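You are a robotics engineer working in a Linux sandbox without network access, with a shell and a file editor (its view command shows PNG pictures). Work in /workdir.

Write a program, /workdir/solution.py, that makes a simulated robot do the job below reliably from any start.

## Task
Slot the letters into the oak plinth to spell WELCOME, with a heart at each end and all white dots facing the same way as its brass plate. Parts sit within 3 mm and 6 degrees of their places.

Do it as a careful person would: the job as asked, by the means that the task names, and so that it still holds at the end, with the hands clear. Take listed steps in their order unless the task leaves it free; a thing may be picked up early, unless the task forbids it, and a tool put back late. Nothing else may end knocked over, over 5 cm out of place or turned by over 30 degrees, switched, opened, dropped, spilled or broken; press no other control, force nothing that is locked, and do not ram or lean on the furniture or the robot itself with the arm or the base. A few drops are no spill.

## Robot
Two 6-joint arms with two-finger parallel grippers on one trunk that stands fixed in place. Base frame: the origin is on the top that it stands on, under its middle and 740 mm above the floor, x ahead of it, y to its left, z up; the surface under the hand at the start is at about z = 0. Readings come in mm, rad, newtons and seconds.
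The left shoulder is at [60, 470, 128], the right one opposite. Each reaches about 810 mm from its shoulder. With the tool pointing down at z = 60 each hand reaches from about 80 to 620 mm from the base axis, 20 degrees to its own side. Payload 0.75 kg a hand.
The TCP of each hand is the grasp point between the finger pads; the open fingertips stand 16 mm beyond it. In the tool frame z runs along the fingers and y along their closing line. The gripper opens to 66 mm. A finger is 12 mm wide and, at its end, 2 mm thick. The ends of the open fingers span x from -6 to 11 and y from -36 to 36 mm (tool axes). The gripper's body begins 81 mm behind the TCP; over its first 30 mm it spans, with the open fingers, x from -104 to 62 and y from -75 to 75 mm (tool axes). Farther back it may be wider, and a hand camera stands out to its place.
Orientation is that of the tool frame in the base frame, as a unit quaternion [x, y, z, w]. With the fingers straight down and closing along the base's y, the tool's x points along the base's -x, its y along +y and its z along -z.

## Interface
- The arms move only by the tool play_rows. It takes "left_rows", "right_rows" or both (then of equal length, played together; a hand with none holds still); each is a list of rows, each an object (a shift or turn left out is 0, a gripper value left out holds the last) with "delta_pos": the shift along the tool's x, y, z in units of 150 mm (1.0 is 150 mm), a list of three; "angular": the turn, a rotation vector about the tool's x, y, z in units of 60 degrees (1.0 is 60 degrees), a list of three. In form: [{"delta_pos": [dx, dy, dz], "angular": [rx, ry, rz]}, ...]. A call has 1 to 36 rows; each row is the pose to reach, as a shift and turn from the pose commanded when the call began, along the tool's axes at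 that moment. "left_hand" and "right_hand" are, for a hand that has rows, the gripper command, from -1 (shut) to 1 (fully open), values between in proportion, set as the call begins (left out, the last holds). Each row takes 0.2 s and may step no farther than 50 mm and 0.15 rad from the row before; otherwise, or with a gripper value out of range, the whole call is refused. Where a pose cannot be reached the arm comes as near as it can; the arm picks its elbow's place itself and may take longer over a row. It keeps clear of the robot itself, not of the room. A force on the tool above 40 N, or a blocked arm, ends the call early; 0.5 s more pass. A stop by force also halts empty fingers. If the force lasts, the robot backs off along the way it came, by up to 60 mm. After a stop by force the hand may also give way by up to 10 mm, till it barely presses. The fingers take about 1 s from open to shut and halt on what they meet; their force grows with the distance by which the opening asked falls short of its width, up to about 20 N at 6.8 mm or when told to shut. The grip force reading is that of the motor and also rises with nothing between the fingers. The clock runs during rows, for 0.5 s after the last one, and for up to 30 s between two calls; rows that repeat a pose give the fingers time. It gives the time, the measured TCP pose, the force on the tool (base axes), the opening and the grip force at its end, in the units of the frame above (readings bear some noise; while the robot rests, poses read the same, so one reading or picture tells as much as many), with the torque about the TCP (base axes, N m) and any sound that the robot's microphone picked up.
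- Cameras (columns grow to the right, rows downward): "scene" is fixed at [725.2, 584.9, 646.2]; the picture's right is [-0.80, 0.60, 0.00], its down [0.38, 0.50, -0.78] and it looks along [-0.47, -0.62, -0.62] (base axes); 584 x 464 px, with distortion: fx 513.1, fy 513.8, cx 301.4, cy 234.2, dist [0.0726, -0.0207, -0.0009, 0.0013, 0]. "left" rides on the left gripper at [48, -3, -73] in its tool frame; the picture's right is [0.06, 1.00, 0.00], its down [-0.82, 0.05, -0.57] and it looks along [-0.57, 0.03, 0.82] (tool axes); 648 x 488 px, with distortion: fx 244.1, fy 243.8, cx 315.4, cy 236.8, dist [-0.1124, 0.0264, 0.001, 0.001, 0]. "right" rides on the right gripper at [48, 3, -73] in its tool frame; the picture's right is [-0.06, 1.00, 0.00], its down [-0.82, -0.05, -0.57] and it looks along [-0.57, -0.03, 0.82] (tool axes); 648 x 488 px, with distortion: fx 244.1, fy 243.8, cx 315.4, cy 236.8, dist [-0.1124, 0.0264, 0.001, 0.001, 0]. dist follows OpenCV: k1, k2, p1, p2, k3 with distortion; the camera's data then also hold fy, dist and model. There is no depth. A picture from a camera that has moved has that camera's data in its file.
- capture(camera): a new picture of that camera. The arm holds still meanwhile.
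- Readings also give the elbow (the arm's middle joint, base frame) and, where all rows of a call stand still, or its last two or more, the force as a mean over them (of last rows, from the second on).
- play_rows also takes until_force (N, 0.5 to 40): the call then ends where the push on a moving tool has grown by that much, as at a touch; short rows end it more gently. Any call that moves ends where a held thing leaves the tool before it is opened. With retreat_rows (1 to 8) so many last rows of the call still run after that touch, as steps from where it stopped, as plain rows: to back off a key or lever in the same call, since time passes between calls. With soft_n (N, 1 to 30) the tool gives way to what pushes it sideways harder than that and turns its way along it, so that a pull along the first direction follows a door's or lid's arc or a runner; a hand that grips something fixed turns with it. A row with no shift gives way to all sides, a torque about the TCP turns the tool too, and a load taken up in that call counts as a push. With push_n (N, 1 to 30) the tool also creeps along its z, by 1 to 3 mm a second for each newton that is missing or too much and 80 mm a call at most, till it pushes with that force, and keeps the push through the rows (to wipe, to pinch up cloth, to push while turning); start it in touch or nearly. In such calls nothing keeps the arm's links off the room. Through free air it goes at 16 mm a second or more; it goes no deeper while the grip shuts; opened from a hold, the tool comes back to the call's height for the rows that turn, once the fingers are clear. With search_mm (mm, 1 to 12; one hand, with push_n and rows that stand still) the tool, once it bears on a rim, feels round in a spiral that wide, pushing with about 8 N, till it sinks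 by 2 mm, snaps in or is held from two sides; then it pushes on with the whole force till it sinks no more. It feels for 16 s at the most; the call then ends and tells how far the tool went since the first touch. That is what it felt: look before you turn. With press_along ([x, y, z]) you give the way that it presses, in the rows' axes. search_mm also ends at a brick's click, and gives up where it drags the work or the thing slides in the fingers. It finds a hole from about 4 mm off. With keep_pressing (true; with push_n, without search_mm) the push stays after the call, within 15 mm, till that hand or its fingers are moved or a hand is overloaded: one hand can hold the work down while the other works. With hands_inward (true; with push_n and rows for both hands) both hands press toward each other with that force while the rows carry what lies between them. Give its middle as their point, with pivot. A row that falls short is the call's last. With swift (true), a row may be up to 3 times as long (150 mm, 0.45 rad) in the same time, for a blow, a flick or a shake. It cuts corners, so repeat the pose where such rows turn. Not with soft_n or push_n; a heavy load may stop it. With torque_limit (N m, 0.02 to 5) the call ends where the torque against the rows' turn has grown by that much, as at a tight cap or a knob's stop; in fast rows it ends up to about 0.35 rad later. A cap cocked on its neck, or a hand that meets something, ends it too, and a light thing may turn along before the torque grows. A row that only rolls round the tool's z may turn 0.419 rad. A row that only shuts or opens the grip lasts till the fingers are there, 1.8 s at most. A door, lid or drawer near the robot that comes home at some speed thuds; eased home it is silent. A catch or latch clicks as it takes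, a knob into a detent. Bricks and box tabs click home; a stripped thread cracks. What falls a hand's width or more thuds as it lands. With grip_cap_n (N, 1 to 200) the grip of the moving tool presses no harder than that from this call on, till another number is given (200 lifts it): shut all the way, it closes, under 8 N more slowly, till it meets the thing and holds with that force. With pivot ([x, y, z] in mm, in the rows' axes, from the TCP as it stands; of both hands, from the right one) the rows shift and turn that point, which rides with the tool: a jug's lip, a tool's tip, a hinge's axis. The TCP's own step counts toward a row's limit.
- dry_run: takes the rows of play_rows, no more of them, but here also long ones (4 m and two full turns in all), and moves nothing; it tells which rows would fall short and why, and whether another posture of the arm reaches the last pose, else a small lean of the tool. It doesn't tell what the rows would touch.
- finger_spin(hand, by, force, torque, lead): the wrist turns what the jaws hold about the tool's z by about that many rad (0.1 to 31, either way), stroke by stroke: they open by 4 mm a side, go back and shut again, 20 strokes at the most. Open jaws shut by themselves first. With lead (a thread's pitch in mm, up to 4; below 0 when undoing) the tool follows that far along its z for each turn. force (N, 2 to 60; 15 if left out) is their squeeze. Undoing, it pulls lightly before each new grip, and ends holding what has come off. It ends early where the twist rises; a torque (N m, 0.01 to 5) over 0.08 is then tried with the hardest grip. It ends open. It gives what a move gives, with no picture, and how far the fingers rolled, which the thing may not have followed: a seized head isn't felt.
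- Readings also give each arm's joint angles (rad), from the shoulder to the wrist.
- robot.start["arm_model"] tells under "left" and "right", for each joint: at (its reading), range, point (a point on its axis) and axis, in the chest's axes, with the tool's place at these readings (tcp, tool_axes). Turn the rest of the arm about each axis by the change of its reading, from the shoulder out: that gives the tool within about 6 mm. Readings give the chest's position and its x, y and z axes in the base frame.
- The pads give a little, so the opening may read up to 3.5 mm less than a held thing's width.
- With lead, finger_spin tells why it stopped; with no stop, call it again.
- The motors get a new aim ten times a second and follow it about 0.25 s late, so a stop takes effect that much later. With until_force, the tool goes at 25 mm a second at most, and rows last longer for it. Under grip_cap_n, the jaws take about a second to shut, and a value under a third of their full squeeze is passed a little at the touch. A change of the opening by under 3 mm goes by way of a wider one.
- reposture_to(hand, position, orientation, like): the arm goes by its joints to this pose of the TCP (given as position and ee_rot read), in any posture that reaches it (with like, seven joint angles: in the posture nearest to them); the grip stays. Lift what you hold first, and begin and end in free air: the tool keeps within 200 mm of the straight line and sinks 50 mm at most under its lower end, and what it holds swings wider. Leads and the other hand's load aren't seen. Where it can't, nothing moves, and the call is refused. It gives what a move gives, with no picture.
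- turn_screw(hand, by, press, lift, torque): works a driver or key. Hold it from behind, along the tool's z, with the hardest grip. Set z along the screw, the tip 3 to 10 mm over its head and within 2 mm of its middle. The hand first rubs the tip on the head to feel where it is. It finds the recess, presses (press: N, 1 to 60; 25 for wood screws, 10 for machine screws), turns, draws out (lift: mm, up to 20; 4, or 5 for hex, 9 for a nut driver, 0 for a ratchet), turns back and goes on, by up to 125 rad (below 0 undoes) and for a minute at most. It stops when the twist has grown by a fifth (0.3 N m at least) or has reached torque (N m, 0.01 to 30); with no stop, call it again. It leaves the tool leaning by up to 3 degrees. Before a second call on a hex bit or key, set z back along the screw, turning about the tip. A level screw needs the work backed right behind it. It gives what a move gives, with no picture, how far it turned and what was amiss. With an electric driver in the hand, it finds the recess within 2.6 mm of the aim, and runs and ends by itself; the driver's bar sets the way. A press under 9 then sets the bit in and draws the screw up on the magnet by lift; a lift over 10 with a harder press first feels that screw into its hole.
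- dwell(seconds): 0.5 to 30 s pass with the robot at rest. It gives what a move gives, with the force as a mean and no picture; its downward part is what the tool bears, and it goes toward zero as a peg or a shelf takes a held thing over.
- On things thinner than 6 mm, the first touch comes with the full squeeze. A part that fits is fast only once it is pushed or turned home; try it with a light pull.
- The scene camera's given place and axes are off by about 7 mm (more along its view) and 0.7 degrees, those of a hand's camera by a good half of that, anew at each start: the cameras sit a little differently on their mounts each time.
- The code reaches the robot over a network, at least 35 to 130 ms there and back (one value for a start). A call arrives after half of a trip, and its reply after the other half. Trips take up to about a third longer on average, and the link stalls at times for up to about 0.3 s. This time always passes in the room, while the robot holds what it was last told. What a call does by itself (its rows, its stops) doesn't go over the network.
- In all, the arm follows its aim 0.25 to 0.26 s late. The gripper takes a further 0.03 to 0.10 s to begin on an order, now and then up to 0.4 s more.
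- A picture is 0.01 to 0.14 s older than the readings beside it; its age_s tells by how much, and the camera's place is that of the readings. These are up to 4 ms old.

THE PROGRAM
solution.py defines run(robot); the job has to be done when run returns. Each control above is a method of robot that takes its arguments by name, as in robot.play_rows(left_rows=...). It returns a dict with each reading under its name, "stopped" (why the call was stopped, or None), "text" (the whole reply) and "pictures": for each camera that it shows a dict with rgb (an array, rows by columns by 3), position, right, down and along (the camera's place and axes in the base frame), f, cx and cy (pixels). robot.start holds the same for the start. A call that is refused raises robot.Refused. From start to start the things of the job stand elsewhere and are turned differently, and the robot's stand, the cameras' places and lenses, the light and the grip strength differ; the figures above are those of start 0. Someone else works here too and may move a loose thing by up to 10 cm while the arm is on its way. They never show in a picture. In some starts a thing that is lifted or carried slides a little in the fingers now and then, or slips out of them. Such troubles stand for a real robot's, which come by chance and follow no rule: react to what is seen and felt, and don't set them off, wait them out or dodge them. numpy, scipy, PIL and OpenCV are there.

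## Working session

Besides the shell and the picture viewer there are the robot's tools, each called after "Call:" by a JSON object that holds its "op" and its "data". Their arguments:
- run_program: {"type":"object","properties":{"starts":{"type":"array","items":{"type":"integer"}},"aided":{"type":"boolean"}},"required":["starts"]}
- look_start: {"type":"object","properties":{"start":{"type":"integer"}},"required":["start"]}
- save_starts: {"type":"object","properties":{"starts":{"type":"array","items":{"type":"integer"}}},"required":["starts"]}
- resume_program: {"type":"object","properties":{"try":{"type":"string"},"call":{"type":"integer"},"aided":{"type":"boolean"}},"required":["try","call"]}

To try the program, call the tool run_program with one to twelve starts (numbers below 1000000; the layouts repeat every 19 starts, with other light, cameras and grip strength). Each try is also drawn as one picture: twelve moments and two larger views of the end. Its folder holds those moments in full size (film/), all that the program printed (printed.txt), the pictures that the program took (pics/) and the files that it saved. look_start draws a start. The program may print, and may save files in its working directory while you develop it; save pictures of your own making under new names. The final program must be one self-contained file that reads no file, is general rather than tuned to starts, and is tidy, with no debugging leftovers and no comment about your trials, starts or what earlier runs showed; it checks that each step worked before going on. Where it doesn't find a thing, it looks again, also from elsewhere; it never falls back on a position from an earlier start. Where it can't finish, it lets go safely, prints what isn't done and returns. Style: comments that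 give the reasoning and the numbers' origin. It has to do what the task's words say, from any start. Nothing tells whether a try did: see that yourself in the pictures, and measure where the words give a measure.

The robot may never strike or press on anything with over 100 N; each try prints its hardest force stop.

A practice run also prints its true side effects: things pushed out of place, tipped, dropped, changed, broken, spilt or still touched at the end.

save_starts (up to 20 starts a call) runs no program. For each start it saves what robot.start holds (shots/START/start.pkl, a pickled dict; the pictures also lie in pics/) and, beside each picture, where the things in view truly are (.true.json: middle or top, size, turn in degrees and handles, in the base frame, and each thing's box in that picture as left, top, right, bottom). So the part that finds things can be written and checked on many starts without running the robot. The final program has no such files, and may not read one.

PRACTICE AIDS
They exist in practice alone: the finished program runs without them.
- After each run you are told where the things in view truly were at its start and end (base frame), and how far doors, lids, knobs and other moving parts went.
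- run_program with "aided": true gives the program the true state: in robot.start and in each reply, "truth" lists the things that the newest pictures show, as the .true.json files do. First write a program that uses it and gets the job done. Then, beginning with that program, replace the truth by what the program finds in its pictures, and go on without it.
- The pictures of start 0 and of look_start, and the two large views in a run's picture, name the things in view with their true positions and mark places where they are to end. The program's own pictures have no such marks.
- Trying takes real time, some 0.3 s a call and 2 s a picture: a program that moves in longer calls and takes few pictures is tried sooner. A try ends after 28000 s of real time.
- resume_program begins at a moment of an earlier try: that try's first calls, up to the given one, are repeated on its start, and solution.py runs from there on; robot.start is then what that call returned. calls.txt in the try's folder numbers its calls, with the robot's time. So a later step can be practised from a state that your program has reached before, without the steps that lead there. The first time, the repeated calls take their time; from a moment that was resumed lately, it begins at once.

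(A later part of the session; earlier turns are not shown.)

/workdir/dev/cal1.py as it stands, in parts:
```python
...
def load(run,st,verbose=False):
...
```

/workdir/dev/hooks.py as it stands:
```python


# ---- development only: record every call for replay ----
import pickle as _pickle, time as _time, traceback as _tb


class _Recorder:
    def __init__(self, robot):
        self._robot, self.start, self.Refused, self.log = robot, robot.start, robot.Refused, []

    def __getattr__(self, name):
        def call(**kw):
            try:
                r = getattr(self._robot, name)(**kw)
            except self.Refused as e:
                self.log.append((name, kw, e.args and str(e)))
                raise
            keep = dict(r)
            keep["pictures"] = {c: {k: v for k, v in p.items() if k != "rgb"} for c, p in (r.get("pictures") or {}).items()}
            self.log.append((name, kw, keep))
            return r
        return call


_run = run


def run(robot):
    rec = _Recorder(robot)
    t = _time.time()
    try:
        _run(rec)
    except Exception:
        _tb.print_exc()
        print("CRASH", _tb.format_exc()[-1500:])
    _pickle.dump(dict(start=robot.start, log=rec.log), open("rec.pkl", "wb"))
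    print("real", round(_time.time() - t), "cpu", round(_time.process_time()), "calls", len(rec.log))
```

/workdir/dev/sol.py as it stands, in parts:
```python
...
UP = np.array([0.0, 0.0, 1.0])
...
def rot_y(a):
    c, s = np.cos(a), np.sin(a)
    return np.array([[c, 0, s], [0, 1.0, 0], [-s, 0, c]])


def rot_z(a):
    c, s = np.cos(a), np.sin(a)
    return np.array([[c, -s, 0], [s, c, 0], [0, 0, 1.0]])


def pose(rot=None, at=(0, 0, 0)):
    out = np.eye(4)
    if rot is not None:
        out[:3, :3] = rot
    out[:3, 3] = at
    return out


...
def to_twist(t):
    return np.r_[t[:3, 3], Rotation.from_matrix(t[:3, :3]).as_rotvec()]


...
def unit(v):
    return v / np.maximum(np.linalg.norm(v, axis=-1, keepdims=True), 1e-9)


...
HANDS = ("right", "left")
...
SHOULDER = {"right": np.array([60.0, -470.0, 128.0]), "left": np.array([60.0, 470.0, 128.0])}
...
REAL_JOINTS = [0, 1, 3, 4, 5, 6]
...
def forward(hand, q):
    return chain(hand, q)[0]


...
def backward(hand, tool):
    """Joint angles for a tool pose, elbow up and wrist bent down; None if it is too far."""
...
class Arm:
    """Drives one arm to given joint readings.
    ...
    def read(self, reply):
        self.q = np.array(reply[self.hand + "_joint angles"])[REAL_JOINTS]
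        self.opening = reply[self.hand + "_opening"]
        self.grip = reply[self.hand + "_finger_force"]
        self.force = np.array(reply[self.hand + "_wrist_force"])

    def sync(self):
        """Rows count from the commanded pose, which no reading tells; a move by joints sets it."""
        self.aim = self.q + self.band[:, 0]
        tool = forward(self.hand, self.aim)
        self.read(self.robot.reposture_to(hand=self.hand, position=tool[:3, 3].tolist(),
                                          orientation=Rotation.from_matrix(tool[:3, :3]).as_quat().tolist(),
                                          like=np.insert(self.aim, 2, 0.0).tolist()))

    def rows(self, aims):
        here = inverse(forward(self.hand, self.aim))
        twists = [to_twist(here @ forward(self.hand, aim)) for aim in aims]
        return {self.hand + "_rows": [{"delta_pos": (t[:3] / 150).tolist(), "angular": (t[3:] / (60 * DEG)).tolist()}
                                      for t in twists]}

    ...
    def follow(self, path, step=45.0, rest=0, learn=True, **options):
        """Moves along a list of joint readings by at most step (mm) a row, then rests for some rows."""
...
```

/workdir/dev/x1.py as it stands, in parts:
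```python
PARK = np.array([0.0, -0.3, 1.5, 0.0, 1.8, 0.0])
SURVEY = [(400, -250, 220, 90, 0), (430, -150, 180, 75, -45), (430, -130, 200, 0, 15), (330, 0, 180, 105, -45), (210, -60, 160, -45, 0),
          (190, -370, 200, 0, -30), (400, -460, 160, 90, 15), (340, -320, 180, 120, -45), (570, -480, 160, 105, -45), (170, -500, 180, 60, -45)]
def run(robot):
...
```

```bash
cd /workdir; sed -i 's/(430, -130, 200, 0, 15)/(400, -180, 200, 0, 0)/; s/(340, -320, 180, 120, -45)/(340, -320, 200, 120, -45)/; s/(210, -60, 160, -45, 0)/(210, -60, 170, -45, 0)/' dev/x1.py; cat dev/sol.py dev/x1.py dev/hooks.py > solution.py
```

```text
(no output)
```

Call:
{"op": "run_program", "data": {"starts": [3,5], "aided": true}}

```text
start 3: the program ran to its end; ended at 127 s after 82 calls; force stops 0; side effects: none; picture: runs/008_start3/film.png
truly, at the start (base frame, mm): oak plinth middle [437.0, -123.0, 15.0], turned 97.0 degrees; dotted heart middle [117.0, -193.0, 31.0], turned -161.0 degrees; dotted double-you letter middle [401.0, 197.0, 40.0], turned -75.0 degrees; dotted ee letter middle [374.0, -435.0, 9.0], turned 63.0 degrees; dotted ell letter middle [82.0, 58.0, 40.0], turned 76.0 degrees; dotted cee letter middle [285.0, -185.0, 46.0], turned 90.0 degrees; dotted oh letter middle [192.0, -57.0, 23.0], turned 175.0 degrees; dotted em letter middle [175.0, -328.0, 40.0], turned -157.0 degrees; dotted ee letter middle [215.0, 262.0, 9.0], turned -115.0 degrees; dotted heart middle [126.0, -96.0, 31.0], turned 43.0 degrees; dotted tee letter middle [285.0, -265.0, 46.0], turned 90.0 degrees; letter holder middle [295.0, 96.0, 10.0], turned 87.0 degrees; letter holder middle [285.0, -345.0, 10.0], turned 90.0 degrees
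truly, at the end (base frame, mm): oak plinth middle [437.0, -123.0, 15.0], turned 97.0 degrees; dotted heart middle [117.0, -193.0, 31.0], turned -161.0 degrees; dotted double-you letter middle [401.0, 197.0, 40.0], turned -75.0 degrees; dotted ee letter middle [374.0, -435.0, 9.0], turned 63.0 degrees; dotted ell letter middle [82.0, 58.0, 40.0], turned 76.0 degrees; dotted cee letter middle [285.0, -185.0, 46.0], turned 90.0 degrees; dotted oh letter middle [192.0, -57.0, 23.0], turned 175.0 degrees; dotted em letter middle [175.0, -328.0, 40.0], turned -157.0 degrees; dotted ee letter middle [215.0, 262.0, 9.0], turned -115.0 degrees; dotted heart middle [126.0, -96.0, 31.0], turned 43.0 degrees; letter holder middle [285.0, -345.0, 10.0], turned 90.0 degrees; dotted tee letter middle [285.0, -265.0, 46.0], turned 90.0 degrees
right sync [ 0.  0.  7.  0. -7.  0.] [ 0.  -9.5  2.5  0.  -8.   0. ]
left sync [  0.   0.  11.   0. -14.   0.] [ 0.  -9.5 -1.5  0.  -1.   0. ]
(85, -350, 60) 0 [ 1.37 -0.69  2.73 -0.    1.09  1.37] {'stopped': None, 'text': "right hand would fall short: row 6 (row 6: the arm would meet the robot's body; short by 45.0 mm and 0.017 rad; no clear posture reaches the last pose from here)", 'right hand would fall short': "row 6 (row 6: the arm would meet the robot's body; short by 45.0 mm and 0.017 rad; no clear posture reaches the last pose from here)", 'pictures': {}}
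(85, -350, 60) 90 [ 1.37 -0.69  2.73  0.    1.09 -0.21] {'stopped': None, 'text': "right hand would fall short: row 6 (row 6: the arm would meet the robot's body; short by 14.0 mm and 0.052 rad; no clear posture reaches the last pose from here)", 'right hand would fall short': "row 6 (row 6: the arm would meet the robot's body; short by 14.0 mm and 0.052 rad; no clear posture reaches the last pose from here)", 'pictures': {}}
(85, -350, 60) 180 [ 1.37 -0.69  2.73  0.    1.09 -1.78] {'stopped': None, 'text': "right hand would fall short: row 6 (row 6: the arm would meet the robot's body; short by 42.0 mm and 3.491 rad; no clear posture reaches the last pose from here)", 'right hand would fall short': "row 6 (row 6: the arm would meet the robot's body; short by 42.0 mm and 3.491 rad; no clear posture reaches the last pose from here)", 'pictures': {}}
(60, -60, 60) 90 [ 1.57  0.29  1.76  0.    1.09 -0.  ] {'stopped': None, 'text': 'every row is in reach', 'every row is in reach': '', 'pictures': {}}
(60, -60, 60) 0 [ 1.57  0.29  1.76 -0.    1.09  1.57] {'stopped': None, 'text': 'every row is in reach', 'every row is in reach': '', 'pictures': {}}
real 147 cpu 2 calls 82

start 5: the program ran to its end; ended at 126 s after 82 calls; force stops 0; side effects: none; picture: runs/008_start5/film.png
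truly, at the start (base frame, mm): oak plinth middle [558.0, -174.0, 15.0], turned 109.0 degrees; dotted heart middle [272.0, -347.0, 31.0], turned -13.0 degrees; dotted double-you letter middle [493.0, 254.0, 25.0], turned 177.0 degrees; dotted ee letter middle [312.0, -497.0, 22.0], turned -131.0 degrees; dotted ell letter middle [305.0, 129.0, 9.0], turned -106.0 degrees; dotted cee letter middle [316.0, -270.0, 40.0], turned -145.0 degrees; dotted oh letter middle [333.0, -43.0, 40.0], turned 113.0 degrees; dotted em letter middle [236.0, -507.0, 40.0], turned -173.0 degrees; dotted ee letter middle [248.0, 199.0, 40.0], turned 131.0 degrees; dotted heart middle [395.0, 9.0, 37.0], turned 91.0 degrees; letter holder middle [394.0, 89.0, 10.0], turned 91.0 degrees; dotted tee letter middle [393.0, -277.0, 46.0], turned 90.0 degrees; letter holder middle [393.0, -357.0, 10.0], turned 90.0 degrees
truly, at the end (base frame, mm): oak plinth middle [558.0, -174.0, 15.0], turned 109.0 degrees; dotted heart middle [272.0, -347.0, 31.0], turned -13.0 degrees; dotted double-you letter middle [493.0, 254.0, 25.0], turned 177.0 degrees; dotted ee letter middle [312.0, -497.0, 22.0], turned -131.0 degrees; dotted ell letter middle [305.0, 129.0, 9.0], turned -106.0 degrees; dotted cee letter middle [316.0, -270.0, 40.0], turned -145.0 degrees; dotted oh letter middle [333.0, -43.0, 40.0], turned 113.0 degrees; dotted em letter middle [236.0, -507.0, 40.0], turned -173.0 degrees; dotted ee letter middle [248.0, 199.0, 40.0], turned 131.0 degrees; dotted heart middle [395.0, 9.0, 37.0], turned 91.0 degrees; letter holder middle [393.0, -357.0, 10.0], turned 90.0 degrees; dotted tee letter middle [393.0, -277.0, 46.0], turned 90.0 degrees
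right sync [  0.   0.  10.  -2. -14.   0.] [ 0.  -9.5 -0.5  2.  -1.   0. ]
left sync [  0.   0.  14.   0. -16.   0.] [ 0.  -9.5 -4.5  0.   1.   0. ]
(85, -350, 60) 0 [ 1.37 -0.69  2.73 -0.    1.09  1.37] {'stopped': None, 'text': "right hand would fall short: row 6 (row 6: the arm would meet the robot's body; short by 44.0 mm and 0.017 rad; no clear posture reaches the last pose from here)", 'right hand would fall short': "row 6 (row 6: the arm would meet the robot's body; short by 44.0 mm and 0.017 rad; no clear posture reaches the last pose from here)", 'pictures': {}}
(85, -350, 60) 90 [ 1.37 -0.69  2.73  0.    1.09 -0.21] {'stopped': None, 'text': "right hand would fall short: row 6 (row 6: the arm would meet the robot's body; short by 13.0 mm and 0.052 rad; no clear posture reaches the last pose from here)", 'right hand would fall short': "row 6 (row 6: the arm would meet the robot's body; short by 13.0 mm and 0.052 rad; no clear posture reaches the last pose from here)", 'pictures': {}}
(85, -350, 60) 180 [ 1.37 -0.69  2.73  0.    1.09 -1.78] {'stopped': None, 'text': "right hand would fall short: row 6 (row 6: the arm would meet the robot's body; short by 42.0 mm and 3.456 rad; no clear posture reaches the last pose from here)", 'right hand would fall short': "row 6 (row 6: the arm would meet the robot's body; short by 42.0 mm and 3.456 rad; no clear posture reaches the last pose from here)", 'pictures': {}}
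(60, -60, 60) 90 [ 1.57  0.29  1.76  0.    1.09 -0.  ] {'stopped': None, 'text': 'every row is in reach', 'every row is in reach': '', 'pictures': {}}
(60, -60, 60) 0 [ 1.57  0.29  1.76 -0.    1.09  1.57] {'stopped': None, 'text': 'every row is in reach', 'every row is in reach': '', 'pictures': {}}
real 147 cpu 2 calls 82
```

```bash
cd /workdir/dev; cat > mv.py <<'EOF'
from cal1 import *
np.set_printoptions(precision=1)
for st in (3,5):
    L=pickle.load(open(f'/workdir/runs/008_start{st}/moves.pkl','rb'))
    for e in L:
        h=e['h']; a,b=forward(h,e['goal']),forward(h,e['q'])
        if st==3 or e['tag'] in('survey',): print(h[0],e['tag'].ljust(6),e['way'].astype(int),'lag',(e['aim']-e['q'])*1000,'err',(e['q']-e['goal'])*1000,b[:3,3]-a[:3,3])
    print(L[41]['band'].T*1000,L[-1]['band'].T*1000)
EOF
python mv.py; grep -n "reposture" -A3 ../runs/008_start3/calls.txt | head
```

```text
r park   [-1 -1  1 -1  1 -1] lag [-15.  -34.   21.    0.2  -3.5 -10.5] err [12. 10. -3. -5. -6.  3.] [ 3.6  2.4 -1.7]
l park   [-1 -1  1 -1  1 -1] lag [  2.  -26.  -13.    0.   12.5   4.5] err [ -5.   2.  31.  -5. -22. -12.] [ 1.9  2.4 -9.5]
r survey [ 1  1 -1  1 -1 -1] lag [ -1.7  -4.5 -17.3   2.6   2.4  -4.9] err [ -0.3   4.5  19.8   5.  -19.9  -5.5] [-0.1  1.  -7.8]
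r settle [ 0 -1 -1 -1  1  1] lag [ -1.7 -39.8 -11.1  -3.6   2.6   0. ] err [-0.3  4.5  3.8  2.  -2.9 10.5] [ 0.1  0.4 -3. ]
r down   [ 0 -1  1 -1 -1 -1] lag [ -1.7 -34.    3.5  -4.8  -5.1  -2.2] err [-0.3 -4.7 12.5  2.  -2.3 -3.5] [-2.3 -1.2 -1.8]
r side   [-1  1 -1 -1  1  0] lag [ -2.3  -2.5 -13.5  -2.5   3.6   1.8] err [-10.3   0.4   2.2  -2.   -0.3  -3.5] [ 2.1 -4.1 -0.8]
r survey [-1 -1  1  1 -1 -1] lag [ -3.1 -33.7  -2.    9.4  -4.7  -6. ] err [-0.2 -1.7  8.  -6.5 -0.8  3.2] [-1.4 -1.7 -2.8]
r settle [ 0  1 -1  1  0 -1] lag [ -3.1   0.5 -15.1   9.5   0.3  -1. ] err [-0.2 -1.7 -4.  -0.5 -5.8 -4.8] [1.9 0.3 2.6]
r down   [ 0  1  1  1 -1 -1] lag [-1.1  0.4 -6.3  5.7  4.   2.8] err [-2.2 -0.1  5.7  3.6 -8.7 -5.4] [ 1.1 -1.3 -1.4]
r side   [-1 -1  1  0  1 -1] lag [ -2.2 -36.7  -4.1  -0.3   2.9   5.3] err [-1.   3.3 -1.   5.4  7.  -3.9] [-0.8  0.5 -0.9]
r survey [ 1  1 -1 -1  1  1] lag [  4.    0.4 -18.8  -3.8   6.4   4.3] err [-4.2 -1.   1.   3.  -2.6  3.8] [ 1.  -0.8  0.2]
r settle [ 1  1 -1 -1  1 -1] lag [  5.1  -3.6 -12.8  -5.7   0.9  -2.7] err [-1.2  4.  -6.   2.   5.4  3.8] [0.4 0.1 0. ]
r down   [ 1 -1  1 -1 -1 -1] lag [  1.9 -38.2  -1.5  -2.4   0.9  -1.2] err [ 2.8  1.3 -0.4 -2.  -1.5 -1.2] [-0.2  0.9 -0.5]
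r side   [-1  1 -1  1  1  1] lag [  2.1  -2.8 -15.8  -2.    5.    7.3] err [-2.7  0.3  1.1  7.  -2.  -2.7] [ 0.   0.3 -0.5]
r survey [ 1  1  1  1 -1 -1] lag [ 1.4 -8.8  4.4 11.5 -6.4 -6. ] err [  1.5   6.1  -6.2 -13.1   7.7   5.2] [-0.  -0.4 -2.7]
r settle [-1 -1  1  1 -1 -1] lag [ -2.8 -39.6  -1.6  10.3   0.   -6.1] err [ 3.5 -3.9  5.8 -2.1 -6.3  0.2] [-1.3  0.2 -0.1]
r down   [-1  1  1  1 -1 -1] lag [-4.  -4.   2.1 11.3 -3.3 -7.3] err [ 1.5 -4.1 -1.8 -1.7  1.3  1.3] [-0.6  0.3  2.6]
r side   [ 0  1 -1  0  0  1] lag [ -4.   -5.1 -11.3   6.3  -0.3   3.3] err [ 0.5  0.2 -1.4  4.8 -2.8 -1.9] [0.2 1.1 1. ]
r survey [ 1 -1 -1 -1  1  1] lag [  0.3 -36.6 -10.8  -2.1   5.    1.7] err [-0.1 -1.8 -0.7  9.  -4.1  1.5] [-1.3  1.4  1. ]
r settle [ 0  1  0 -1  1 -1] lag [  0.3  -2.7 -10.8  -2.    8.1  -6.6] err [-0.1 -0.8 -0.7  0.  -3.1 -1.5] [0.3 0.7 0.6]
r down   [ 0  1  1  0 -1  1] lag [ 0.3 -3.5  0.1 -2.  -4.6  1.8] err [-0.1  0.8  2.3  0.   6.3 -0.5] [-0.6 -1.7 -1. ]
r side   [ 1  1 -1  0 -1  1] lag [ 1.8 -7.6 -8.1  0.  -2.5  3.8] err [-1.6  4.3 -3.  -2.  -1.8 -1.9] [ 1.4  0.8 -1. ]
r survey [ 1 -1  1 -1  1 -1] lag [-17.3 -24.1  -2.7  -1.9   2.7 -28.7] err [ 18.6 -15.    3.7  -0.    4.4  23. ] [-2.5 -0.1  0.7]
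r settle [-1  1 -1  0 -1 -1] lag [-11.6   0.4 -15.2  -1.9   5.3 -19.3] err [  0.6   1.    3.7  -0.  -11.6   4. ] [ 0.3  1.8 -1. ]
r down   [ 0  0  1 -1 -1  1] lag [-1.6  2.4 -3.  -7.2  1.8 -2.7] err [-9.4 -2.  -0.3  5.3  0.9 -4.2] [ 0.  -1.2 -0.1]
r side   [-1 -1  1 -1 -1 -1] lag [-14.4 -11.8  -2.2  -0.3  -5.8 -14.4] err [  2.8 -17.9  -0.8  -5.6   7.8  -2.6] [ 0.1 -2.1  3. ]
r survey [-1  1 -1  1 -1 -1] lag [ -5.    1.6 -11.8  -0.9  -2.4  -6.5] err [-8.6  2.2 -2.5  4.9 -0.  -8.6] [ 0.6 -1.9 -0.3]
r settle [ 1 -1  1 -1  0  1] lag [  2.6 -26.1   2.   -9.8  -2.4  10.5] err [-4.6  2.2 -2.5  4.9 -0.  -5.6] [ 0.6 -0.5 -0.3]
r down   [ 1  1  1 -1 -1  1] lag [ 3.8 -0.8  1.6 -5.8 -4.7  6.9] err [-1.6  2.1  0.3 -3.8  2.3  3.2] [-0.3 -1.3 -0.6]
r side   [-1  1 -1  1 -1 -1] lag [ -6.4  -1.4 -14.2   4.   -2.7  -7.7] err [ 2.5  1.1  2.5 -3.3 -1.5  0.1] [-0.3  0.2 -0.9]
r survey [-1  0 -1  1  1 -1] lag [-6.2 -6.4 -4.7  8.   4.5 -6.1] err [ 0.3  5.3 -9.  -4.6 -4.4 -1.5] [ 3.1 -0.3 -0.4]
r settle [ 0 -1  1  1  1  1] lag [ -4.2 -28.7   3.2   7.3   6.8   3.5] err [-1.7  1.3  5.   0.4 -2.4  5.5] [-0.3 -0.4 -1.6]
r down   [ 1  1  1 -1 -1 -1] lag [ 1.6 -1.1  1.9 -0.8 -1.3 -6.2] err [ 0.3 -0.4  2.  -1.5  1.4 -1.2] [-0.9 -0.2 -0.4]
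r side   [-1  1 -1  0  1 -1] lag [-3.5 -2.  -9.   4.2  1.6 -4.9] err [-2.9  0.9  1.7 -4.3  4.2 -1.6] [-0.9 -1.6 -0.8]
r survey [-1  1 -1  1  1  1] lag [  4.9  -8.8 -12.9   8.2   4.   12.7] err [-9.2  7.1  4.2 -0.4 -1.5 -7.3] [-0.1 -4.6 -4.6]
r settle [ 1 -1 -1  0  1  1] lag [  5.3 -39.8   8.1   3.2  -6.6  -4.3] err [  4.8   5.1 -20.8   4.6  10.5  16.7] [0.6 2.4 3.3]
r down   [-1 -1  1 -1 -1 -1] lag [ -1.2 -54.5  11.2   3.6  -4.3  -5.8] err [ 4.8 15.3 -6.8 -4.3 -2.8  0.2] [ 1.4  1.6 -6.7]
r side   [-1 -1 -1  1  1  1] lag [ -0.8 -44.8  -2.8   7.1   0.8   0.8] err [ 0.4 -2.3 -1.2  2.3 -3.   4.6] [0.8 0.5 1.5]
r survey [-1 -1  1 -1 -1 -1] lag [ -7.6  -4.7   4.7   0.6  -6.  -10.8] err [  7.  -40.8   6.2   2.    2.3   3.7] [-0.5  4.6  1.5]
r settle [-1  1 -1 -1 -1 -1] lag [ -0.4   7.4 -10.2   3.6  -4.2  -2.3] err [ -7.  -12.8   2.2  -3.   -1.7  -8.3] [-0.9  0.  -0.1]
r down   [ 1  1  1 -1 -1 -1] lag [ 2.7  9.4 -3.9  2.1 -0.9  1.3] err [-1.  -5.6  8.4  0.6 -3.8 -6.2] [-0.3  1.5 -1.5]
r side   [-1  1 -1 -1  1  0] lag [ -7.4   2.4 -13.4   3.2   9.2   1.3] err [ 5.1  5.8 -0.2 -1.  -7.4  0.6] [ 0.5 -0.8 -1.2]
r park   [ 1  1 -1 -1  1  1] lag [ 11.4   1.4 -14.5  -7.1   0.6  12.9] err [-10.   3.   1.  10.   8.  -5.] [-1.  -0.8 -1.3]
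l survey [ 1  1 -1  1 -1 -1] lag [ 5.7 -7.5 -5.5  2.4 -5.9 -1.2] err [-0.3 11.5  1.8  5.  -9.9  3.5] [ 1.8 -2.2 -5.2]
l survey [-1 -1  1  1 -1 -1] lag [ -2.8 -39.6   6.6   9.9  -5.3  -3.3] err [ 4.8 10.3  1.  -7.5 -0.8  2.2] [-1.  -1.1 -6. ]
l survey [ 1  1 -1 -1  1  1] lag [  4.7  -2.2 -17.   -4.9   5.8   6.8] err [-1.2 -8.  11.   9.  -1.6  0.8] [-2.7  0.6  0.3]
l survey [ 1  1  1  1 -1 -1] lag [ 1.2 -5.5 -1.  12.2  1.9 -8.7] err [ 3.5  3.1  0.8 -8.1 -6.3  5.2] [ 0.  -0.6 -2.7]
l survey [ 1 -1 -1 -1  1  1] lag [  3.3 -35.2 -14.6  -2.9   6.6   7.4] err [-2.1 -0.8 -1.7  3.   2.9 -3.5] [0.2 0.3 0.9]
l survey [ 1 -1  1 -1 -1 -1] lag [12.7 -9.3 10.5 -8.8 -6.6  8.6] err [ -9.4 -26.  -10.3   6.    6.4 -15. ] [-0.5  2.4  6.1]
l survey [-1  1 -1  1 -1 -1] lag [-0.5 -8.7  1.1 -0.9 -8.4  2. ] err [  5.4  12.2 -11.5   5.9   2.    1.4] [ 2.7 -3.5 -1.2]
l survey [-1  1  1  1  1 -1] lag [-1.8  2.3 -6.4  8.8  2.7 -3.4] err [ 1.3 -8.7 23.  -9.6 -0.4  5.5] [-6.2  1.6 -3.9]
l survey [-1  1 -1  1  1  1] lag [ -6.5   6.7 -39.9  15.6  15.1  15. ] err [  4.8  -4.9  35.2  -7.4 -12.5  -9.3] [-2.  -2.7 -7.1]
l survey [-1 -1  1 -1 -1 -1] lag [ -6.3 -16.    6.    0.2   1.7  -7.2] err [-0.  -3.8 -4.8  2.  -1.7  7.7] [0.7 1.1 1.2]
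l park   [ 1  1 -1 -1 -1  1] lag [  4.6  -3.9 -12.3  -4.7  -4.3   5.2] err [ 0. 12.  1.  5.  6.  5.] [ 1.3 -1.  -3.8]
[[ -2.4 -15.   -7.9   5.4   3.9   3.9]
 [  3.9  19.4   5.6   2.5   4.7   4. ]] [[ -0.9 -11.8  -3.5   2.8   2.   -2.5]
 [  5.5  10.1   8.8   7.4   6.1   7.8]]
r survey [ 1  1 -1  0 -1 -1] lag [  5.6 -10.5  -1.1   0.   -9.8  -3.1] err [-7.3 16.5 -3.2  2.  -0.9 -1.5] [ 3.3 -0.9 -5.8]
r survey [-1 -1  1  1 -1 -1] lag [ -5.1 -38.7   2.9   7.1   1.2   1.9] err [ 0.8  3.3 -1.  -2.5 -5.8 -1.8] [ 1.3  0.2 -1.2]
r survey [ 1  1 -1 -1  1  1] lag [  0.1  -3.4 -14.2   1.6   3.3  -0.4] err [ 2.8  4.   1.   0.  -4.6  2.8] [-0.1  1.6 -2.1]
r survey [ 1  1  1  1 -1 -1] lag [ 4.1 -7.2  2.7 13.2 -9.6 -8.8] err [-3.5 -2.9  0.8 -9.1  5.7  3.2] [ 1.1 -2.6 -0. ]
r survey [ 1 -1 -1 -1  1  1] lag [  3.5 -38.6 -10.   -0.6  -3.    7.2] err [-2.1 -1.8  6.3  5.  -4.1 -7.5] [-0.3 -0.7 -1.1]
r survey [ 1 -1  1 -1  1 -1] lag [ 21.9 -12.8   5.2 -11.9  14.4  15.4] err [-18.4 -26.   -8.3  11.  -14.6 -19. ] [0.5 0.4 5.7]
r survey [-1  1 -1  1 -1 -1] lag [  1.3   6.6 -24.    1.3  -1.3   1. ] err [ 0.4  2.2  9.5 -1.1  4.  -3.6] [-3.2 -0.7 -3.3]
r survey [-1 -1 -1  1  1 -1] lag [-11.4 -26.5 -14.3   7.   11.9  -6. ] err [ 12.3  -1.7  -7.   -6.6 -11.4   3.5] [1.6 2.9 0.5]
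r survey [-1  1 -1  1  1  1] lag [ -3.5 -14.9   2.4   3.7   3.6  -5.8] err [ -2.2  16.1 -18.8   4.6   6.5   6.7] [ 1.4 -1.2 -2.8]
r survey [-1 -1  1 -1 -1 -1] lag [ 5.  -6.3 -7.2  6.5  3.2  6.9] err [ -8.  -45.8  20.2  -8.  -11.7 -13.3] [-2.4  3.7 -3.3]
l survey [ 1  1 -1  0 -1 -1] lag [ 2.4 -9.7 -3.4  2.  -6.5 -4. ] err [-0.3 11.5 -0.2 -2.  -9.9 -1.5] [ 2.8 -1.2 -4.6]
l survey [-1 -1  1  1 -1 -1] lag [ -5.7 -34.5  -2.7   5.5   1.1  -0.3] err [ 0.8  0.3 11.  -0.5 -7.8 -3.8] [-1.   1.1 -4. ]
l survey [ 1  1 -1 -1  1  1] lag [  1.2  -0.1 -17.9  -2.8   4.4  -0. ] err [ 0.8 -8.  10.  -2.   4.4 12.8] [-2.6  2.3  0.6]
l survey [ 1  1  1  1 -1 -1] lag [-2.3 -4.4 -5.   5.4  1.3 -3.1] err [ 3.5  4.1 -3.2  0.9 -3.3 -1.8] [-0.5 -2.  -0.8]
l survey [ 1 -1 -1 -1  1  1] lag [  2.9 -42.7  -5.   -3.3  -4.4   4.4] err [ -5.1  10.2 -10.7   0.   10.9  -0.5] [ 2.3  0.1 -1.3]
l survey [ 1 -1  1 -1 -1 -1] lag [-13.8  -6.4  -5.8  -3.3   0.1 -20.9] err [ 16.6 -36.    7.7  -0.   -5.6  18. ] [-2.5  0.5  2.4]
l survey [-1  1 -1  1 -1 -1] lag [ -1.7  -0.5 -18.6  -0.4   2.   -2.1] err [-11.6  -1.8   9.5   5.9  -2.  -10.6] [-2.4  3.2 -2.4]
l survey [-1  1 -1  1  1 -1] lag [-1.6 -5.8 -4.4  7.3  6.1  0.7] err [ -1.7   5.3 -14.   -7.6  -5.4  -3.5] [4.6 1.2 0.3]
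l survey [-1  1 -1  1  1  1] lag [ -1.6  10.3 -56.2  14.2  23.5  23. ] err [ -0.2 -15.9  47.2  -7.4 -17.5 -11.3] [-2.8 -0.6 -4.7]
l survey [-1 -1  1 -1 -1 -1] lag [ 3.5  8.  -2.4  1.9 -7.2  0.6] err [ -5.  -35.8  -9.8   4.   19.3   3.7] [-0.8 -2.4  6.1]
[[  8.1 -16.4  -4.    8.5   0.1   8.5]
 [  1.6  20.8   7.5   3.6   4.2   4.1]] [[  5.7 -12.7  -3.5   0.6  -3.1   4.3]
 [  1.1  11.2   4.5   5.5   4.4   8.1]]
1:1 0.8 s reposture_to
2-2 3.4 s play_rows
3:3 4.2 s reposture_to
4-4 6.4 s play_rows
5-5 6.5 s capture
6-6 9.9 s play_rows
```

```bash
cd /workdir/dev; cat > mv.py <<'EOF'
from cal1 import *
np.set_printoptions(precision=1)
C=np.array([0,-20,-6,2,0,0])/1e3; H=np.array([3,17,7,4,4,5])/1e3
for st in (3,5):
    L=pickle.load(open(f'/workdir/runs/008_start{st}/moves.pkl','rb')); last={h:np.zeros(6) for h in HANDS}
    for e in L:
        h=e['h']; w=last[h]=np.where(np.abs(e['q']-e['q0'])>.001,np.sign(e['q']-e['q0']),last[h])
        a,b=forward(h,e['aim']),forward(h,e['q']+C+H*w); d=b[:3,3]-a[:3,3]; r=unit((a[:3,3]-SHOULDER[h])*[1,1,0])
        if h=='right': print(h[0],e['tag'].ljust(6),w.astype(int),'xyz',d,'rad,tan',np.array([d@r,d@np.cross(UP,r)]),'rot mrad',to_twist(pose(b[:3,:3]@a[:3,:3].T))[3:]*1000)
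EOF
python mv.py
```

```text
r park   [-1 -1  1 -1  1 -1] xyz [-0.5  2.8  6.8] rad,tan [-0.5  2.8] rot mrad [ -1.1 -15.5   5.7]
r survey [ 1  1 -1  1 -1 -1] xyz [-0.9  2.5 -1.9] rad,tan [0.6 2.6] rot mrad [3.2 1.3 4.8]
r settle [ 1  1 -1 -1  1  1] xyz [  2.    3.9 -14.3] rad,tan [3.8 2.2] rot mrad [-18.3  31.4  -0.2]
r down   [ 1 -1  1 -1 -1 -1] xyz [-1.3  2.1  2. ] rad,tan [0.1 2.4] rot mrad [ 4.7 -2.2  7.4]
r side   [-1  1 -1 -1  1 -1] xyz [-0.1 -0.3  0. ] rad,tan [-0.2 -0.2] rot mrad [0.1 0.6 6.1]
r survey [-1 -1  1  1 -1 -1] xyz [-0.9 -0.7  0. ] rad,tan [-1.1  0. ] rot mrad [-2.6 -0.6  0.9]
r settle [-1 -1 -1  1 -1 -1] xyz [-1.8 -1.8 17.2] rad,tan [-2.6 -0.2] rot mrad [ 13.9 -38.6   0.9]
r down   [-1  1  1  1 -1 -1] xyz [ 0.4 -1.8 -0.8] rad,tan [-0.9 -1.6] rot mrad [-2.7 -7.5 -2. ]
r side   [-1 -1  1  1  1 -1] xyz [-1.2 -0.3 -1.2] rad,tan [-1.1  0.5] rot mrad [0.8 0.7 4.7]
r survey [ 1  1 -1 -1  1  1] xyz [-0.6 -0.6 -0.2] rad,tan [-0.9 -0.1] rot mrad [ 1.3  1.2 -1.6]
r settle [ 1  1 -1 -1  1  1] xyz [-0.3 -0.5 -0.2] rad,tan [-0.5 -0.2] rot mrad [ 0.6  5.1 -9.7]
r down   [ 1  1  1 -1 -1 -1] xyz [  1.4   2.  -16.5] rad,tan [2.4 0.6] rot mrad [-21.2  25.1   4.9]
r side   [-1  1 -1  1  1 -1] xyz [ 0.2 -0.8 -0.7] rad,tan [-0.4 -0.7] rot mrad [5.  6.2 6.8]
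r survey [ 1  1  1  1 -1 -1] xyz [-0.1  0.4 -2.6] rad,tan [0.3 0.3] rot mrad [-6.7 -0.2  3.8]
r settle [ 1 -1  1  1 -1 -1] xyz [-1.9  1.2 -2.7] rad,tan [0.1 2.2] rot mrad [-5.1 -1.2  3. ]
r down   [-1  1  1  1 -1 -1] xyz [ 0.2 -0.  -0.7] rad,tan [ 0.1 -0.1] rot mrad [-3.6 -2.6  0.4]
r side   [-1  1 -1  1 -1 -1] xyz [ 0.5  0.8 -0.4] rad,tan [ 1. -0.] rot mrad [ 2.2 -8.   4.3]
r survey [ 1 -1 -1 -1  1  1] xyz [-0.9  1.   0.9] rad,tan [0.7 1.2] rot mrad [ 3.6 -1.  -0.6]
r settle [ 1  1 -1 -1  1 -1] xyz [-0.7  1.6  0.8] rad,tan [1.3 1.2] rot mrad [ 6.3 -2.3  1.2]
r down   [ 1  1  1 -1 -1 -1] xyz [-1.2  0.1 -0.5] rad,tan [-0.3  1.2] rot mrad [-1.9  0.7  9.5]
r side   [ 1  1 -1 -1 -1 -1] xyz [ 0.4  1.6 -0.5] rad,tan [1.6 0.1] rot mrad [ 1.  -2.7 10.3]
r survey [ 1 -1  1 -1  1 -1] xyz [-2.4  0.8  0.4] rad,tan [-1.4  2.1] rot mrad [19.8 -1.4 -0.8]
r settle [-1  1  1 -1 -1 -1] xyz [-1.3  0.2 -4.6] rad,tan [-0.9  0.9] rot mrad [2.7 1.3 0.8]
r down   [-1 -1  1 -1 -1  1] xyz [-1.3 -1.4  3.6] rad,tan [-1.9 -0.3] rot mrad [44.1 -7.  -5.4]
r side   [-1 -1  1 -1 -1 -1] xyz [-1.5 -0.7  2.3] rad,tan [-1.6  0.3] rot mrad [23.7 -7.8  2.4]
r survey [-1  1 -1  1 -1 -1] xyz [0.2 2.  1.6] rad,tan [0.2 2. ] rot mrad [ 7.9 -6.4 -0.7]
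r settle [ 1  1 -1  1 -1  1] xyz [ 4.4  4.  -4.3] rad,tan [4.5 3.9] rot mrad [14.  10.6  2.5]
r down   [ 1  1  1 -1 -1  1] xyz [-0.2  0.4  0.7] rad,tan [-0.2  0.4] rot mrad [ 3.8 -0.9 -0.4]
r side   [-1  1 -1 -1 -1 -1] xyz [0.2 0.1 0.5] rad,tan [0.2 0.1] rot mrad [-5.2 -3.2  3. ]
r survey [-1  1 -1  1  1 -1] xyz [1.7 0.8 0.6] rad,tan [ 1.8 -0.1] rot mrad [-2.  -4.6  2.6]
r settle [-1 -1  1  1  1  1] xyz [0.1 0.2 2.6] rad,tan [0.2 0.1] rot mrad [ -1.3 -11.8  -1.3]
r down   [ 1  1  1 -1 -1 -1] xyz [0.4 0.3 0.4] rad,tan [0.5 0.1] rot mrad [-1.8 -4.2 -0.6]
r side   [-1  1 -1 -1  1 -1] xyz [ 0.2 -0.8  0.6] rad,tan [-0.2 -0.8] rot mrad [-5.  -3.5  4.3]
r survey [-1  1 -1  1  1  1] xyz [ 0.  -4.4 -3.1] rad,tan [ 0.1 -4.4] rot mrad [ 0.8  0.8 -2.7]
r settle [ 1 -1 -1  1  1  1] xyz [ 0.2 -1.5  4.3] rad,tan [ 0.2 -1.5] rot mrad [-2.3 -4.3 -1.5]
r down   [ 1  1  1 -1 -1 -1] xyz [  1.8   0.9 -23.9] rad,tan [1.8 0.9] rot mrad [ 4.9 42.1  3.8]
r side   [-1 -1 -1  1  1  1] xyz [ 0.8 -1.7 -1.4] rad,tan [ 0.8 -1.7] rot mrad [-1.8  3.1 -3.2]
r survey [-1 -1  1 -1 -1 -1] xyz [-0.7  1.7  2.3] rad,tan [-1.1  1.5] rot mrad [-31.7  -3.1   2. ]
r settle [-1  1 -1 -1 -1 -1] xyz [-1.  -0.4  0.6] rad,tan [-0.9 -0.7] rot mrad [-14.9   0.5   0.9]
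r down   [ 1  1  1 -1 -1 -1] xyz [-0.9  1.  -0.9] rad,tan [-1.1  0.8] rot mrad [-13.2  -2.2   4.9]
r side   [-1  1 -1 -1 -1 -1] xyz [-0.  -1.4 -1.6] rad,tan [ 0.4 -1.3] rot mrad [-19.9  -0.7   4.7]
r park   [ 1  1 -1 -1  1  1] xyz [-1.8 -1.3  0.7] rad,tan [-1.8 -1.3] rot mrad [3.6 0.4 1.3]
r park   [-1 -1  1  0 -1 -1] xyz [-3.5  2.4  3.7] rad,tan [-3.5  2.4] rot mrad [ -0.1 -13.5   9.5]
r survey [ 1  1 -1  1 -1 -1] xyz [1.5 1.1 0.5] rad,tan [1.8 0.1] rot mrad [ 4.3  4.4 -0.5]
r settle [ 1 -1  1 -1 -1  1] xyz [2.3 0.4 0.9] rad,tan [ 2.2 -0.9] rot mrad [ 4.7 -5.4 -0.8]
r down   [ 1 -1  1  1 -1 -1] xyz [0.3 0.5 0.4] rad,tan [0.5 0.2] rot mrad [ 3.5 -1.1  1.4]
r side   [-1 -1  1 -1  1 -1] xyz [-2.5 -2.  -2.3] rad,tan [-3.2 -0.4] rot mrad [-10.    8.5   7.7]
r survey [-1 -1  1  1 -1 -1] xyz [0.8 0.9 0.1] rad,tan [1.2 0.1] rot mrad [-1.5 -9.2  3.7]
r settle [-1 -1  1  1  1  1] xyz [-0.3  0.  -0.4] rad,tan [-0.2  0.2] rot mrad [-2.5  3.9  2.3]
r down   [ 1  1  1  1 -1 -1] xyz [-1.5  0.1 -0.2] rad,tan [-1.1  1. ] rot mrad [0.  0.5 0.3]
r side   [-1 -1  1  1 -1 -1] xyz [-0.3 -1.1  0.3] rad,tan [-1.  -0.6] rot mrad [ 1.  -2.8 -1. ]
r survey [ 1  1 -1 -1  1  1] xyz [-0.6  0.2 -0.5] rad,tan [-0.3  0.6] rot mrad [-4.1 -0.6 -2.5]
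r settle [-1 -1 -1 -1  1  1] xyz [-0.7 -0.2  0.5] rad,tan [-0.7  0.3] rot mrad [-4.5  0.6 -9.3]
r down   [-1  1  1  1 -1 -1] xyz [-0.1  1.3 -1.1] rad,tan [0.7 1. ] rot mrad [ 5.1  5.4 -1.4]
r side   [ 1  1 -1  1  1  1] xyz [-1.6  2.2 -2.2] rad,tan [0.3 2.7] rot mrad [-1.4 13.1 -4. ]
r survey [ 1  1  1  1 -1 -1] xyz [ 0.4 -1.1 -2.6] rad,tan [-0.7 -0.9] rot mrad [-9.6  2.4  1.6]
r settle [ 1  1  1  1 -1 -1] xyz [-1.   0.1 -3.7] rad,tan [-0.4  0.9] rot mrad [-9.8  3.4  2.6]
r down   [-1  1  1  1 -1 -1] xyz [ 0.6  0.9 -0.7] rad,tan [ 1.1 -0. ] rot mrad [-3.4 -1.   3.9]
r side   [-1  1  1 -1 -1  1] xyz [ 1.4  0.1 -1.2] rad,tan [ 0.8 -1.2] rot mrad [-5.5  0.7  0.2]
r survey [ 1 -1 -1 -1  1  1] xyz [ 0.2 -0.8  0.2] rad,tan [-0.6 -0.5] rot mrad [-5.7  0.5  1.8]
r settle [ 1 -1 -1 -1  1  1] xyz [-0.1 -3.2 14.8] rad,tan [-3.1 -1. ] rot mrad [28.6 -9.7 -4. ]
r down   [ 1  1  1 -1 -1 -1] xyz [ 0.1 -0.4  0.2] rad,tan [-0.3 -0.3] rot mrad [3.2 0.1 1. ]
r side   [ 1  1 -1 -1  1  1] xyz [-0.1 -1.3 -0.8] rad,tan [-1.3 -0.4] rot mrad [-6.8  0.3 -3.8]
r survey [ 1 -1  1 -1  1 -1] xyz [ 0.3 -1.1  4.1] rad,tan [-0.4 -1.1] rot mrad [28.2 -3.   4.5]
r settle [ 1  1  1 -1  1  1] xyz [-0.9 -0.2  2.4] rad,tan [-0.9  0.4] rot mrad [12.1  3.   4.6]
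r down   [-1  1  1 -1 -1  1] xyz [ 0.6 -0.7  0.2] rad,tan [ 0.  -0.9] rot mrad [ 9.7  0.6 -3.4]
r side   [-1 -1  1  1 -1 -1] xyz [-1.9 -2.3 -2.4] rad,tan [-2.9 -0.7] rot mrad [16.   1.2  2.4]
r survey [-1  1 -1  1 -1 -1] xyz [-2.9 -1.1 -0.1] rad,tan [-2.9 -1. ] rot mrad [4.8 1.2 1. ]
r settle [-1 -1 -1  1 -1  1] xyz [-2.  -0.3  1.6] rad,tan [-2.  -0.3] rot mrad [ 9.2 -7.5 -3.5]
r down   [-1  1  1 -1 -1  1] xyz [ 0.7 -1.3  1.1] rad,tan [ 0.7 -1.3] rot mrad [ 1.1 -5.4 -4.5]
r side   [-1  1  1  1 -1 -1] xyz [ 0.2 -0.2 -9.3] rad,tan [ 0.2 -0.2] rot mrad [ 1.  26.1 -3.1]
r survey [-1 -1 -1  1  1 -1] xyz [-1.   2.3  2.2] rad,tan [0.2 2.5] rot mrad [ -1.2 -14.7   3. ]
r settle [-1  1  1  1  1 -1] xyz [-1.   1.2 -0.5] rad,tan [-0.4  1.5] rot mrad [-3.  -7.3  4.6]
r down   [-1  1  1  1 -1 -1] xyz [-0.8 -0.   0.5] rad,tan [-0.7  0.4] rot mrad [-3.4 -0.6  2.2]
r side   [-1  1  1 -1 -1 -1] xyz [-4.6 -0.9 -3.4] rad,tan [-4.5  1.2] rot mrad [-7.3 12.   0.6]
r survey [-1  1 -1  1  1  1] xyz [ 2.1  0.  -2.1] rad,tan [2.1 0.1] rot mrad [-0.5  3.7 -6.6]
r settle [ 1 -1  1 -1 -1 -1] xyz [ 1.7  0.7 -4.6] rad,tan [1.7 0.8] rot mrad [-1.5  4.5 -3.5]
r down   [ 1 -1  1 -1 -1 -1] xyz [ 1.6  0.6 -4. ] rad,tan [1.6 0.6] rot mrad [0.6 5.  3.4]
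r side   [ 1  1 -1 -1  1  1] xyz [ 0.8 -1.2 -1.9] rad,tan [ 0.9 -1.2] rot mrad [-6.2  6.8  4.1]
r survey [-1 -1  1 -1 -1 -1] xyz [-1.9  1.  -1.5] rad,tan [-2.1  0.5] rot mrad [-34.5  -4.8  -0.9]
r settle [ 1  1 -1  1  1  1] xyz [-2.   1.2 -1.9] rad,tan [-2.2  0.7] rot mrad [-14.    0.6   0.5]
r down   [ 1  1  1 -1 -1 -1] xyz [-1.8 -1.6  0.6] rad,tan [-1.3 -2. ] rot mrad [-19.5  -0.4   5.2]
r side   [-1  1  1  1 -1 -1] xyz [ 0.2 -1.2  1. ] rad,tan [ 0.5 -1.1] rot mrad [-10.7 -10.3  -4.3]
r park   [ 1  1 -1 -1  1  1] xyz [-1.9  0.5  0.6] rad,tan [-1.9  0.6] rot mrad [-1.6 -0.1  1.2]
```

```bash
cd /workdir; cat > dev/x2.py <<'EOF'

def run(robot):
    a=Arm(robot,'right'); a.SAG=np.array([0,-20,-6,2,0,0])/1e3; a.band=np.stack([a.SAG,np.array([3,17,7,4,4,5])/1e3],1); a.sync()
    q=backward('right',pose(rot_z(0)@rot_y(np.pi),(560,-470,200))); a.follow([q],rest=2)
    def show(tag,r):
        T=forward('right',a.aim); print(tag.ljust(8),'aim',T[:3,3].round(1),'d',(np.array(r['right_position'])-T[:3,3]).round(1),((a.aim-np.array(r['right_joint angles'])[REAL_JOINTS])*1000).round(0),r['right_wrist_force'])
    def go(tag,dq,n,rest=0):
        aims=[a.aim+np.array(dq)*(k+1)/n for k in range(n)]; aims+=[aims[-1]]*rest
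        r=robot.play_rows(**a.rows(aims)); a.aim=aims[-1]; a.read(r); show(tag,r)
    go('pre',[.03,0,0,0,0,0],2)
    for i in range(6): go('zero',[0]*6,2)
    for i in range(3): show('dwell',robot.dwell(seconds=1))
    for i in range(10): go('0.5mm',[.001,0,0,0,0,0],1)
    for i in range(8): go('3mm',[.006,0,0,0,0,0],1)
    for i in range(8): go('15mm',[.03,0,0,0,0,0],1)
    for i in range(8): go('15mm/6',[.03,0,0,0,0,0],6)
    for i in range(8): go('-15+4r',[-.03,0,0,0,0,0],1,4)
    for i in range(5): go('-100',[-.2,0,0,0,0,0],3,0)
EOF
cat dev/sol.py dev/x2.py dev/hooks.py > solution.py
```

```text
(no output)
```

Call:
{"op": "run_program", "data": {"starts": [1], "aided": true}}

```text
start 1: the program ran to its end; ended at 69 s after 59 calls; force stops 0; side effects: none; picture: runs/009_start1/film.png
truly, at the start (base frame, mm): oak plinth middle [414.0, -113.0, 15.0], turned 92.0 degrees; dotted heart middle [333.0, -378.0, 31.0], turned 87.0 degrees; dotted double-you letter middle [378.0, 213.0, 40.0], turned -104.0 degrees; dotted ee letter middle [382.0, -427.0, 40.0], turned 59.0 degrees; dotted ell letter middle [218.0, -34.0, 40.0], turned -79.0 degrees; dotted cee letter middle [224.0, -169.0, 40.0], turned 53.0 degrees; dotted oh letter middle [220.0, -101.0, 40.0], turned 105.0 degrees; dotted em letter middle [361.0, -519.0, 40.0], turned -30.0 degrees; dotted ee letter middle [200.0, 189.0, 40.0], turned 122.0 degrees; dotted heart middle [285.0, 5.0, 37.0], turned 90.0 degrees; letter holder middle [285.0, 85.0, 10.0], turned 90.0 degrees; dotted tee letter middle [285.0, -265.0, 46.0], turned 90.0 degrees; letter holder middle [285.0, -345.0, 10.0], turned 90.0 degrees
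truly, at the end (base frame, mm): oak plinth middle [414.0, -113.0, 15.0], turned 92.0 degrees; dotted heart middle [333.0, -378.0, 31.0], turned 87.0 degrees; dotted double-you letter middle [378.0, 213.0, 40.0], turned -104.0 degrees; dotted ee letter middle [382.0, -427.0, 40.0], turned 59.0 degrees; dotted ell letter middle [218.0, -34.0, 40.0], turned -79.0 degrees; dotted cee letter middle [224.0, -169.0, 40.0], turned 53.0 degrees; dotted oh letter middle [220.0, -101.0, 40.0], turned 105.0 degrees; dotted em letter middle [361.0, -519.0, 40.0], turned -30.0 degrees; dotted ee letter middle [200.0, 189.0, 40.0], turned 122.0 degrees; dotted heart middle [285.0, 5.0, 37.0], turned 90.0 degrees; letter holder middle [285.0, 85.0, 10.0], turned 90.0 degrees; dotted tee letter middle [285.0, -265.0, 46.0], turned 90.0 degrees
  -4.   1.  -7.  -2.] [-0.5, 0.0, 0.7]
15mm     aim [ 539.4 -324.7  205.4] d [ 0.1 -1.5 -7. ] [  2. -12.  -4.   1.  -5.   0.] [1.9, 0.2, 1.7]
15mm     aim [ 534.9 -310.4  205.4] d [ 0.  -1.3 -7.1] [  2. -12.  -4.   1.  -4.   0.] [-5.2, -2.3, -1.2]
15mm/6   aim [ 529.9 -296.2  205.4] d [ 0.6 -1.3 -7.3] [  2. -12.  -5.   1.   0.  -2.] [-1.1, -0.7, 0.3]
15mm/6   aim [ 524.4 -282.2  205.4] d [ 1.1 -1.5 -8.3] [  3. -14.  -5.   0.   0.   2.] [-0.4, -1.1, 0.8]
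15mm/6   aim [ 518.6 -268.3  205.4] d [ 0.9 -1.2 -8.4] [  1. -14.  -7.   1.   2.  -2.] [0.4, -0.4, 0.2]
15mm/6   aim [ 512.3 -254.7  205.4] d [ 0.8 -0.9 -8.6] [  2. -14.  -7.   1.   2.   0.] [-3.2, -2.3, -1.6]
15mm/6   aim [ 505.7 -241.2  205.4] d [ 0.3 -1.4 -8.3] [  4. -14.  -7.  -2.  -2.  -2.] [-8.3, -3.7, -3.3]
15mm/6   aim [ 498.6 -227.9  205.4] d [ 0.1 -1.1 -8.2] [  1. -12.  -7.   1.  -4.  -2.] [-3.4, -1.6, -0.2]
15mm/6   aim [ 491.2 -214.9  205.4] d [ 0.4 -1.3 -7.5] [  3. -16.   0.   1.  -7.  -2.] [-4.0, -2.8, -0.8]
15mm/6   aim [ 483.3 -202.1  205.4] d [ 0.7 -1.4 -7.5] [  3. -16.   0.   0.  -7.   0.] [-6.7, -4.2, -3.7]
-15+4r   aim [ 491.2 -214.9  205.4] d [-0.4  0.7 -7.8] [ -1. -16.   0.   0.  -7.   0.] [-0.4, -0.4, 0.5]
-15+4r   aim [ 498.6 -227.9  205.4] d [-0.3  0.8 -7.9] [ -3. -18.   2.   1.  -7.   4.] [-4.3, -2.0, -1.7]
-15+4r   aim [ 505.7 -241.2  205.4] d [ 0.2 -0.2 -7.8] [  0. -19.   3.   0.  -9.   4.] [-6.7, -3.4, -3.1]
-15+4r   aim [ 512.3 -254.7  205.4] d [ 0.2  1.1 -7.8] [ -2. -19.   5.   1.  -9.   2.] [-4.1, -2.1, -1.1]
-15+4r   aim [ 518.6 -268.3  205.4] d [-0.2  2.  -8. ] [ -6. -21.   7.   3.  -9.  -2.] [-6.2, -2.3, -2.5]
-15+4r   aim [ 524.4 -282.2  205.4] d [ 0.7  0.6 -8.1] [ -1. -21.   7.   1. -11.   4.] [-2.8, -0.5, -0.9]
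-15+4r   aim [ 529.9 -296.2  205.4] d [ 0.7  1.3 -8.2] [ -3. -21.   9.   1. -11.   2.] [-2.2, -0.4, 0.6]
-15+4r   aim [ 534.9 -310.4  205.4] d [ 0.8  0.8 -8.7] [ -1. -23.   9.   1. -11.   2.] [0.2, 0.3, 1.3]
-100     aim [ 557.1 -407.9  205.4] d [ 1.3  1.7 -8.8] [ -4. -25.  12.   3. -11.   0.] [-5.7, -1.2, -1.4]
-100     aim [ 559.5 -507.9  205.4] d [  1.5   1.3 -12.7] [ -3. -25.   0.   1.  -2.   0.] [-0.3, -0.8, -1.2]
-100     aim [ 542.1 -606.4  205.4] d [  2.2   2.2 -12.4] [ -6. -25.  -2.   1.   0.  -2.] [5.4, -2.1, 3.1]
-100     aim [ 505.4 -699.4  205.4] d [  0.7   0.7 -12.9] [ -2. -23.  -9.   1.   0.  -3.] [3.5, -1.9, 1.3]
-100     aim [ 450.9 -783.3  205.4] d [ 43.6  67.5 -12. ] [-155.  -16.  -14.  -16.   -7.   56.] [4.8, -2.7, 1.9]
real 54 cpu 1 calls 59
```

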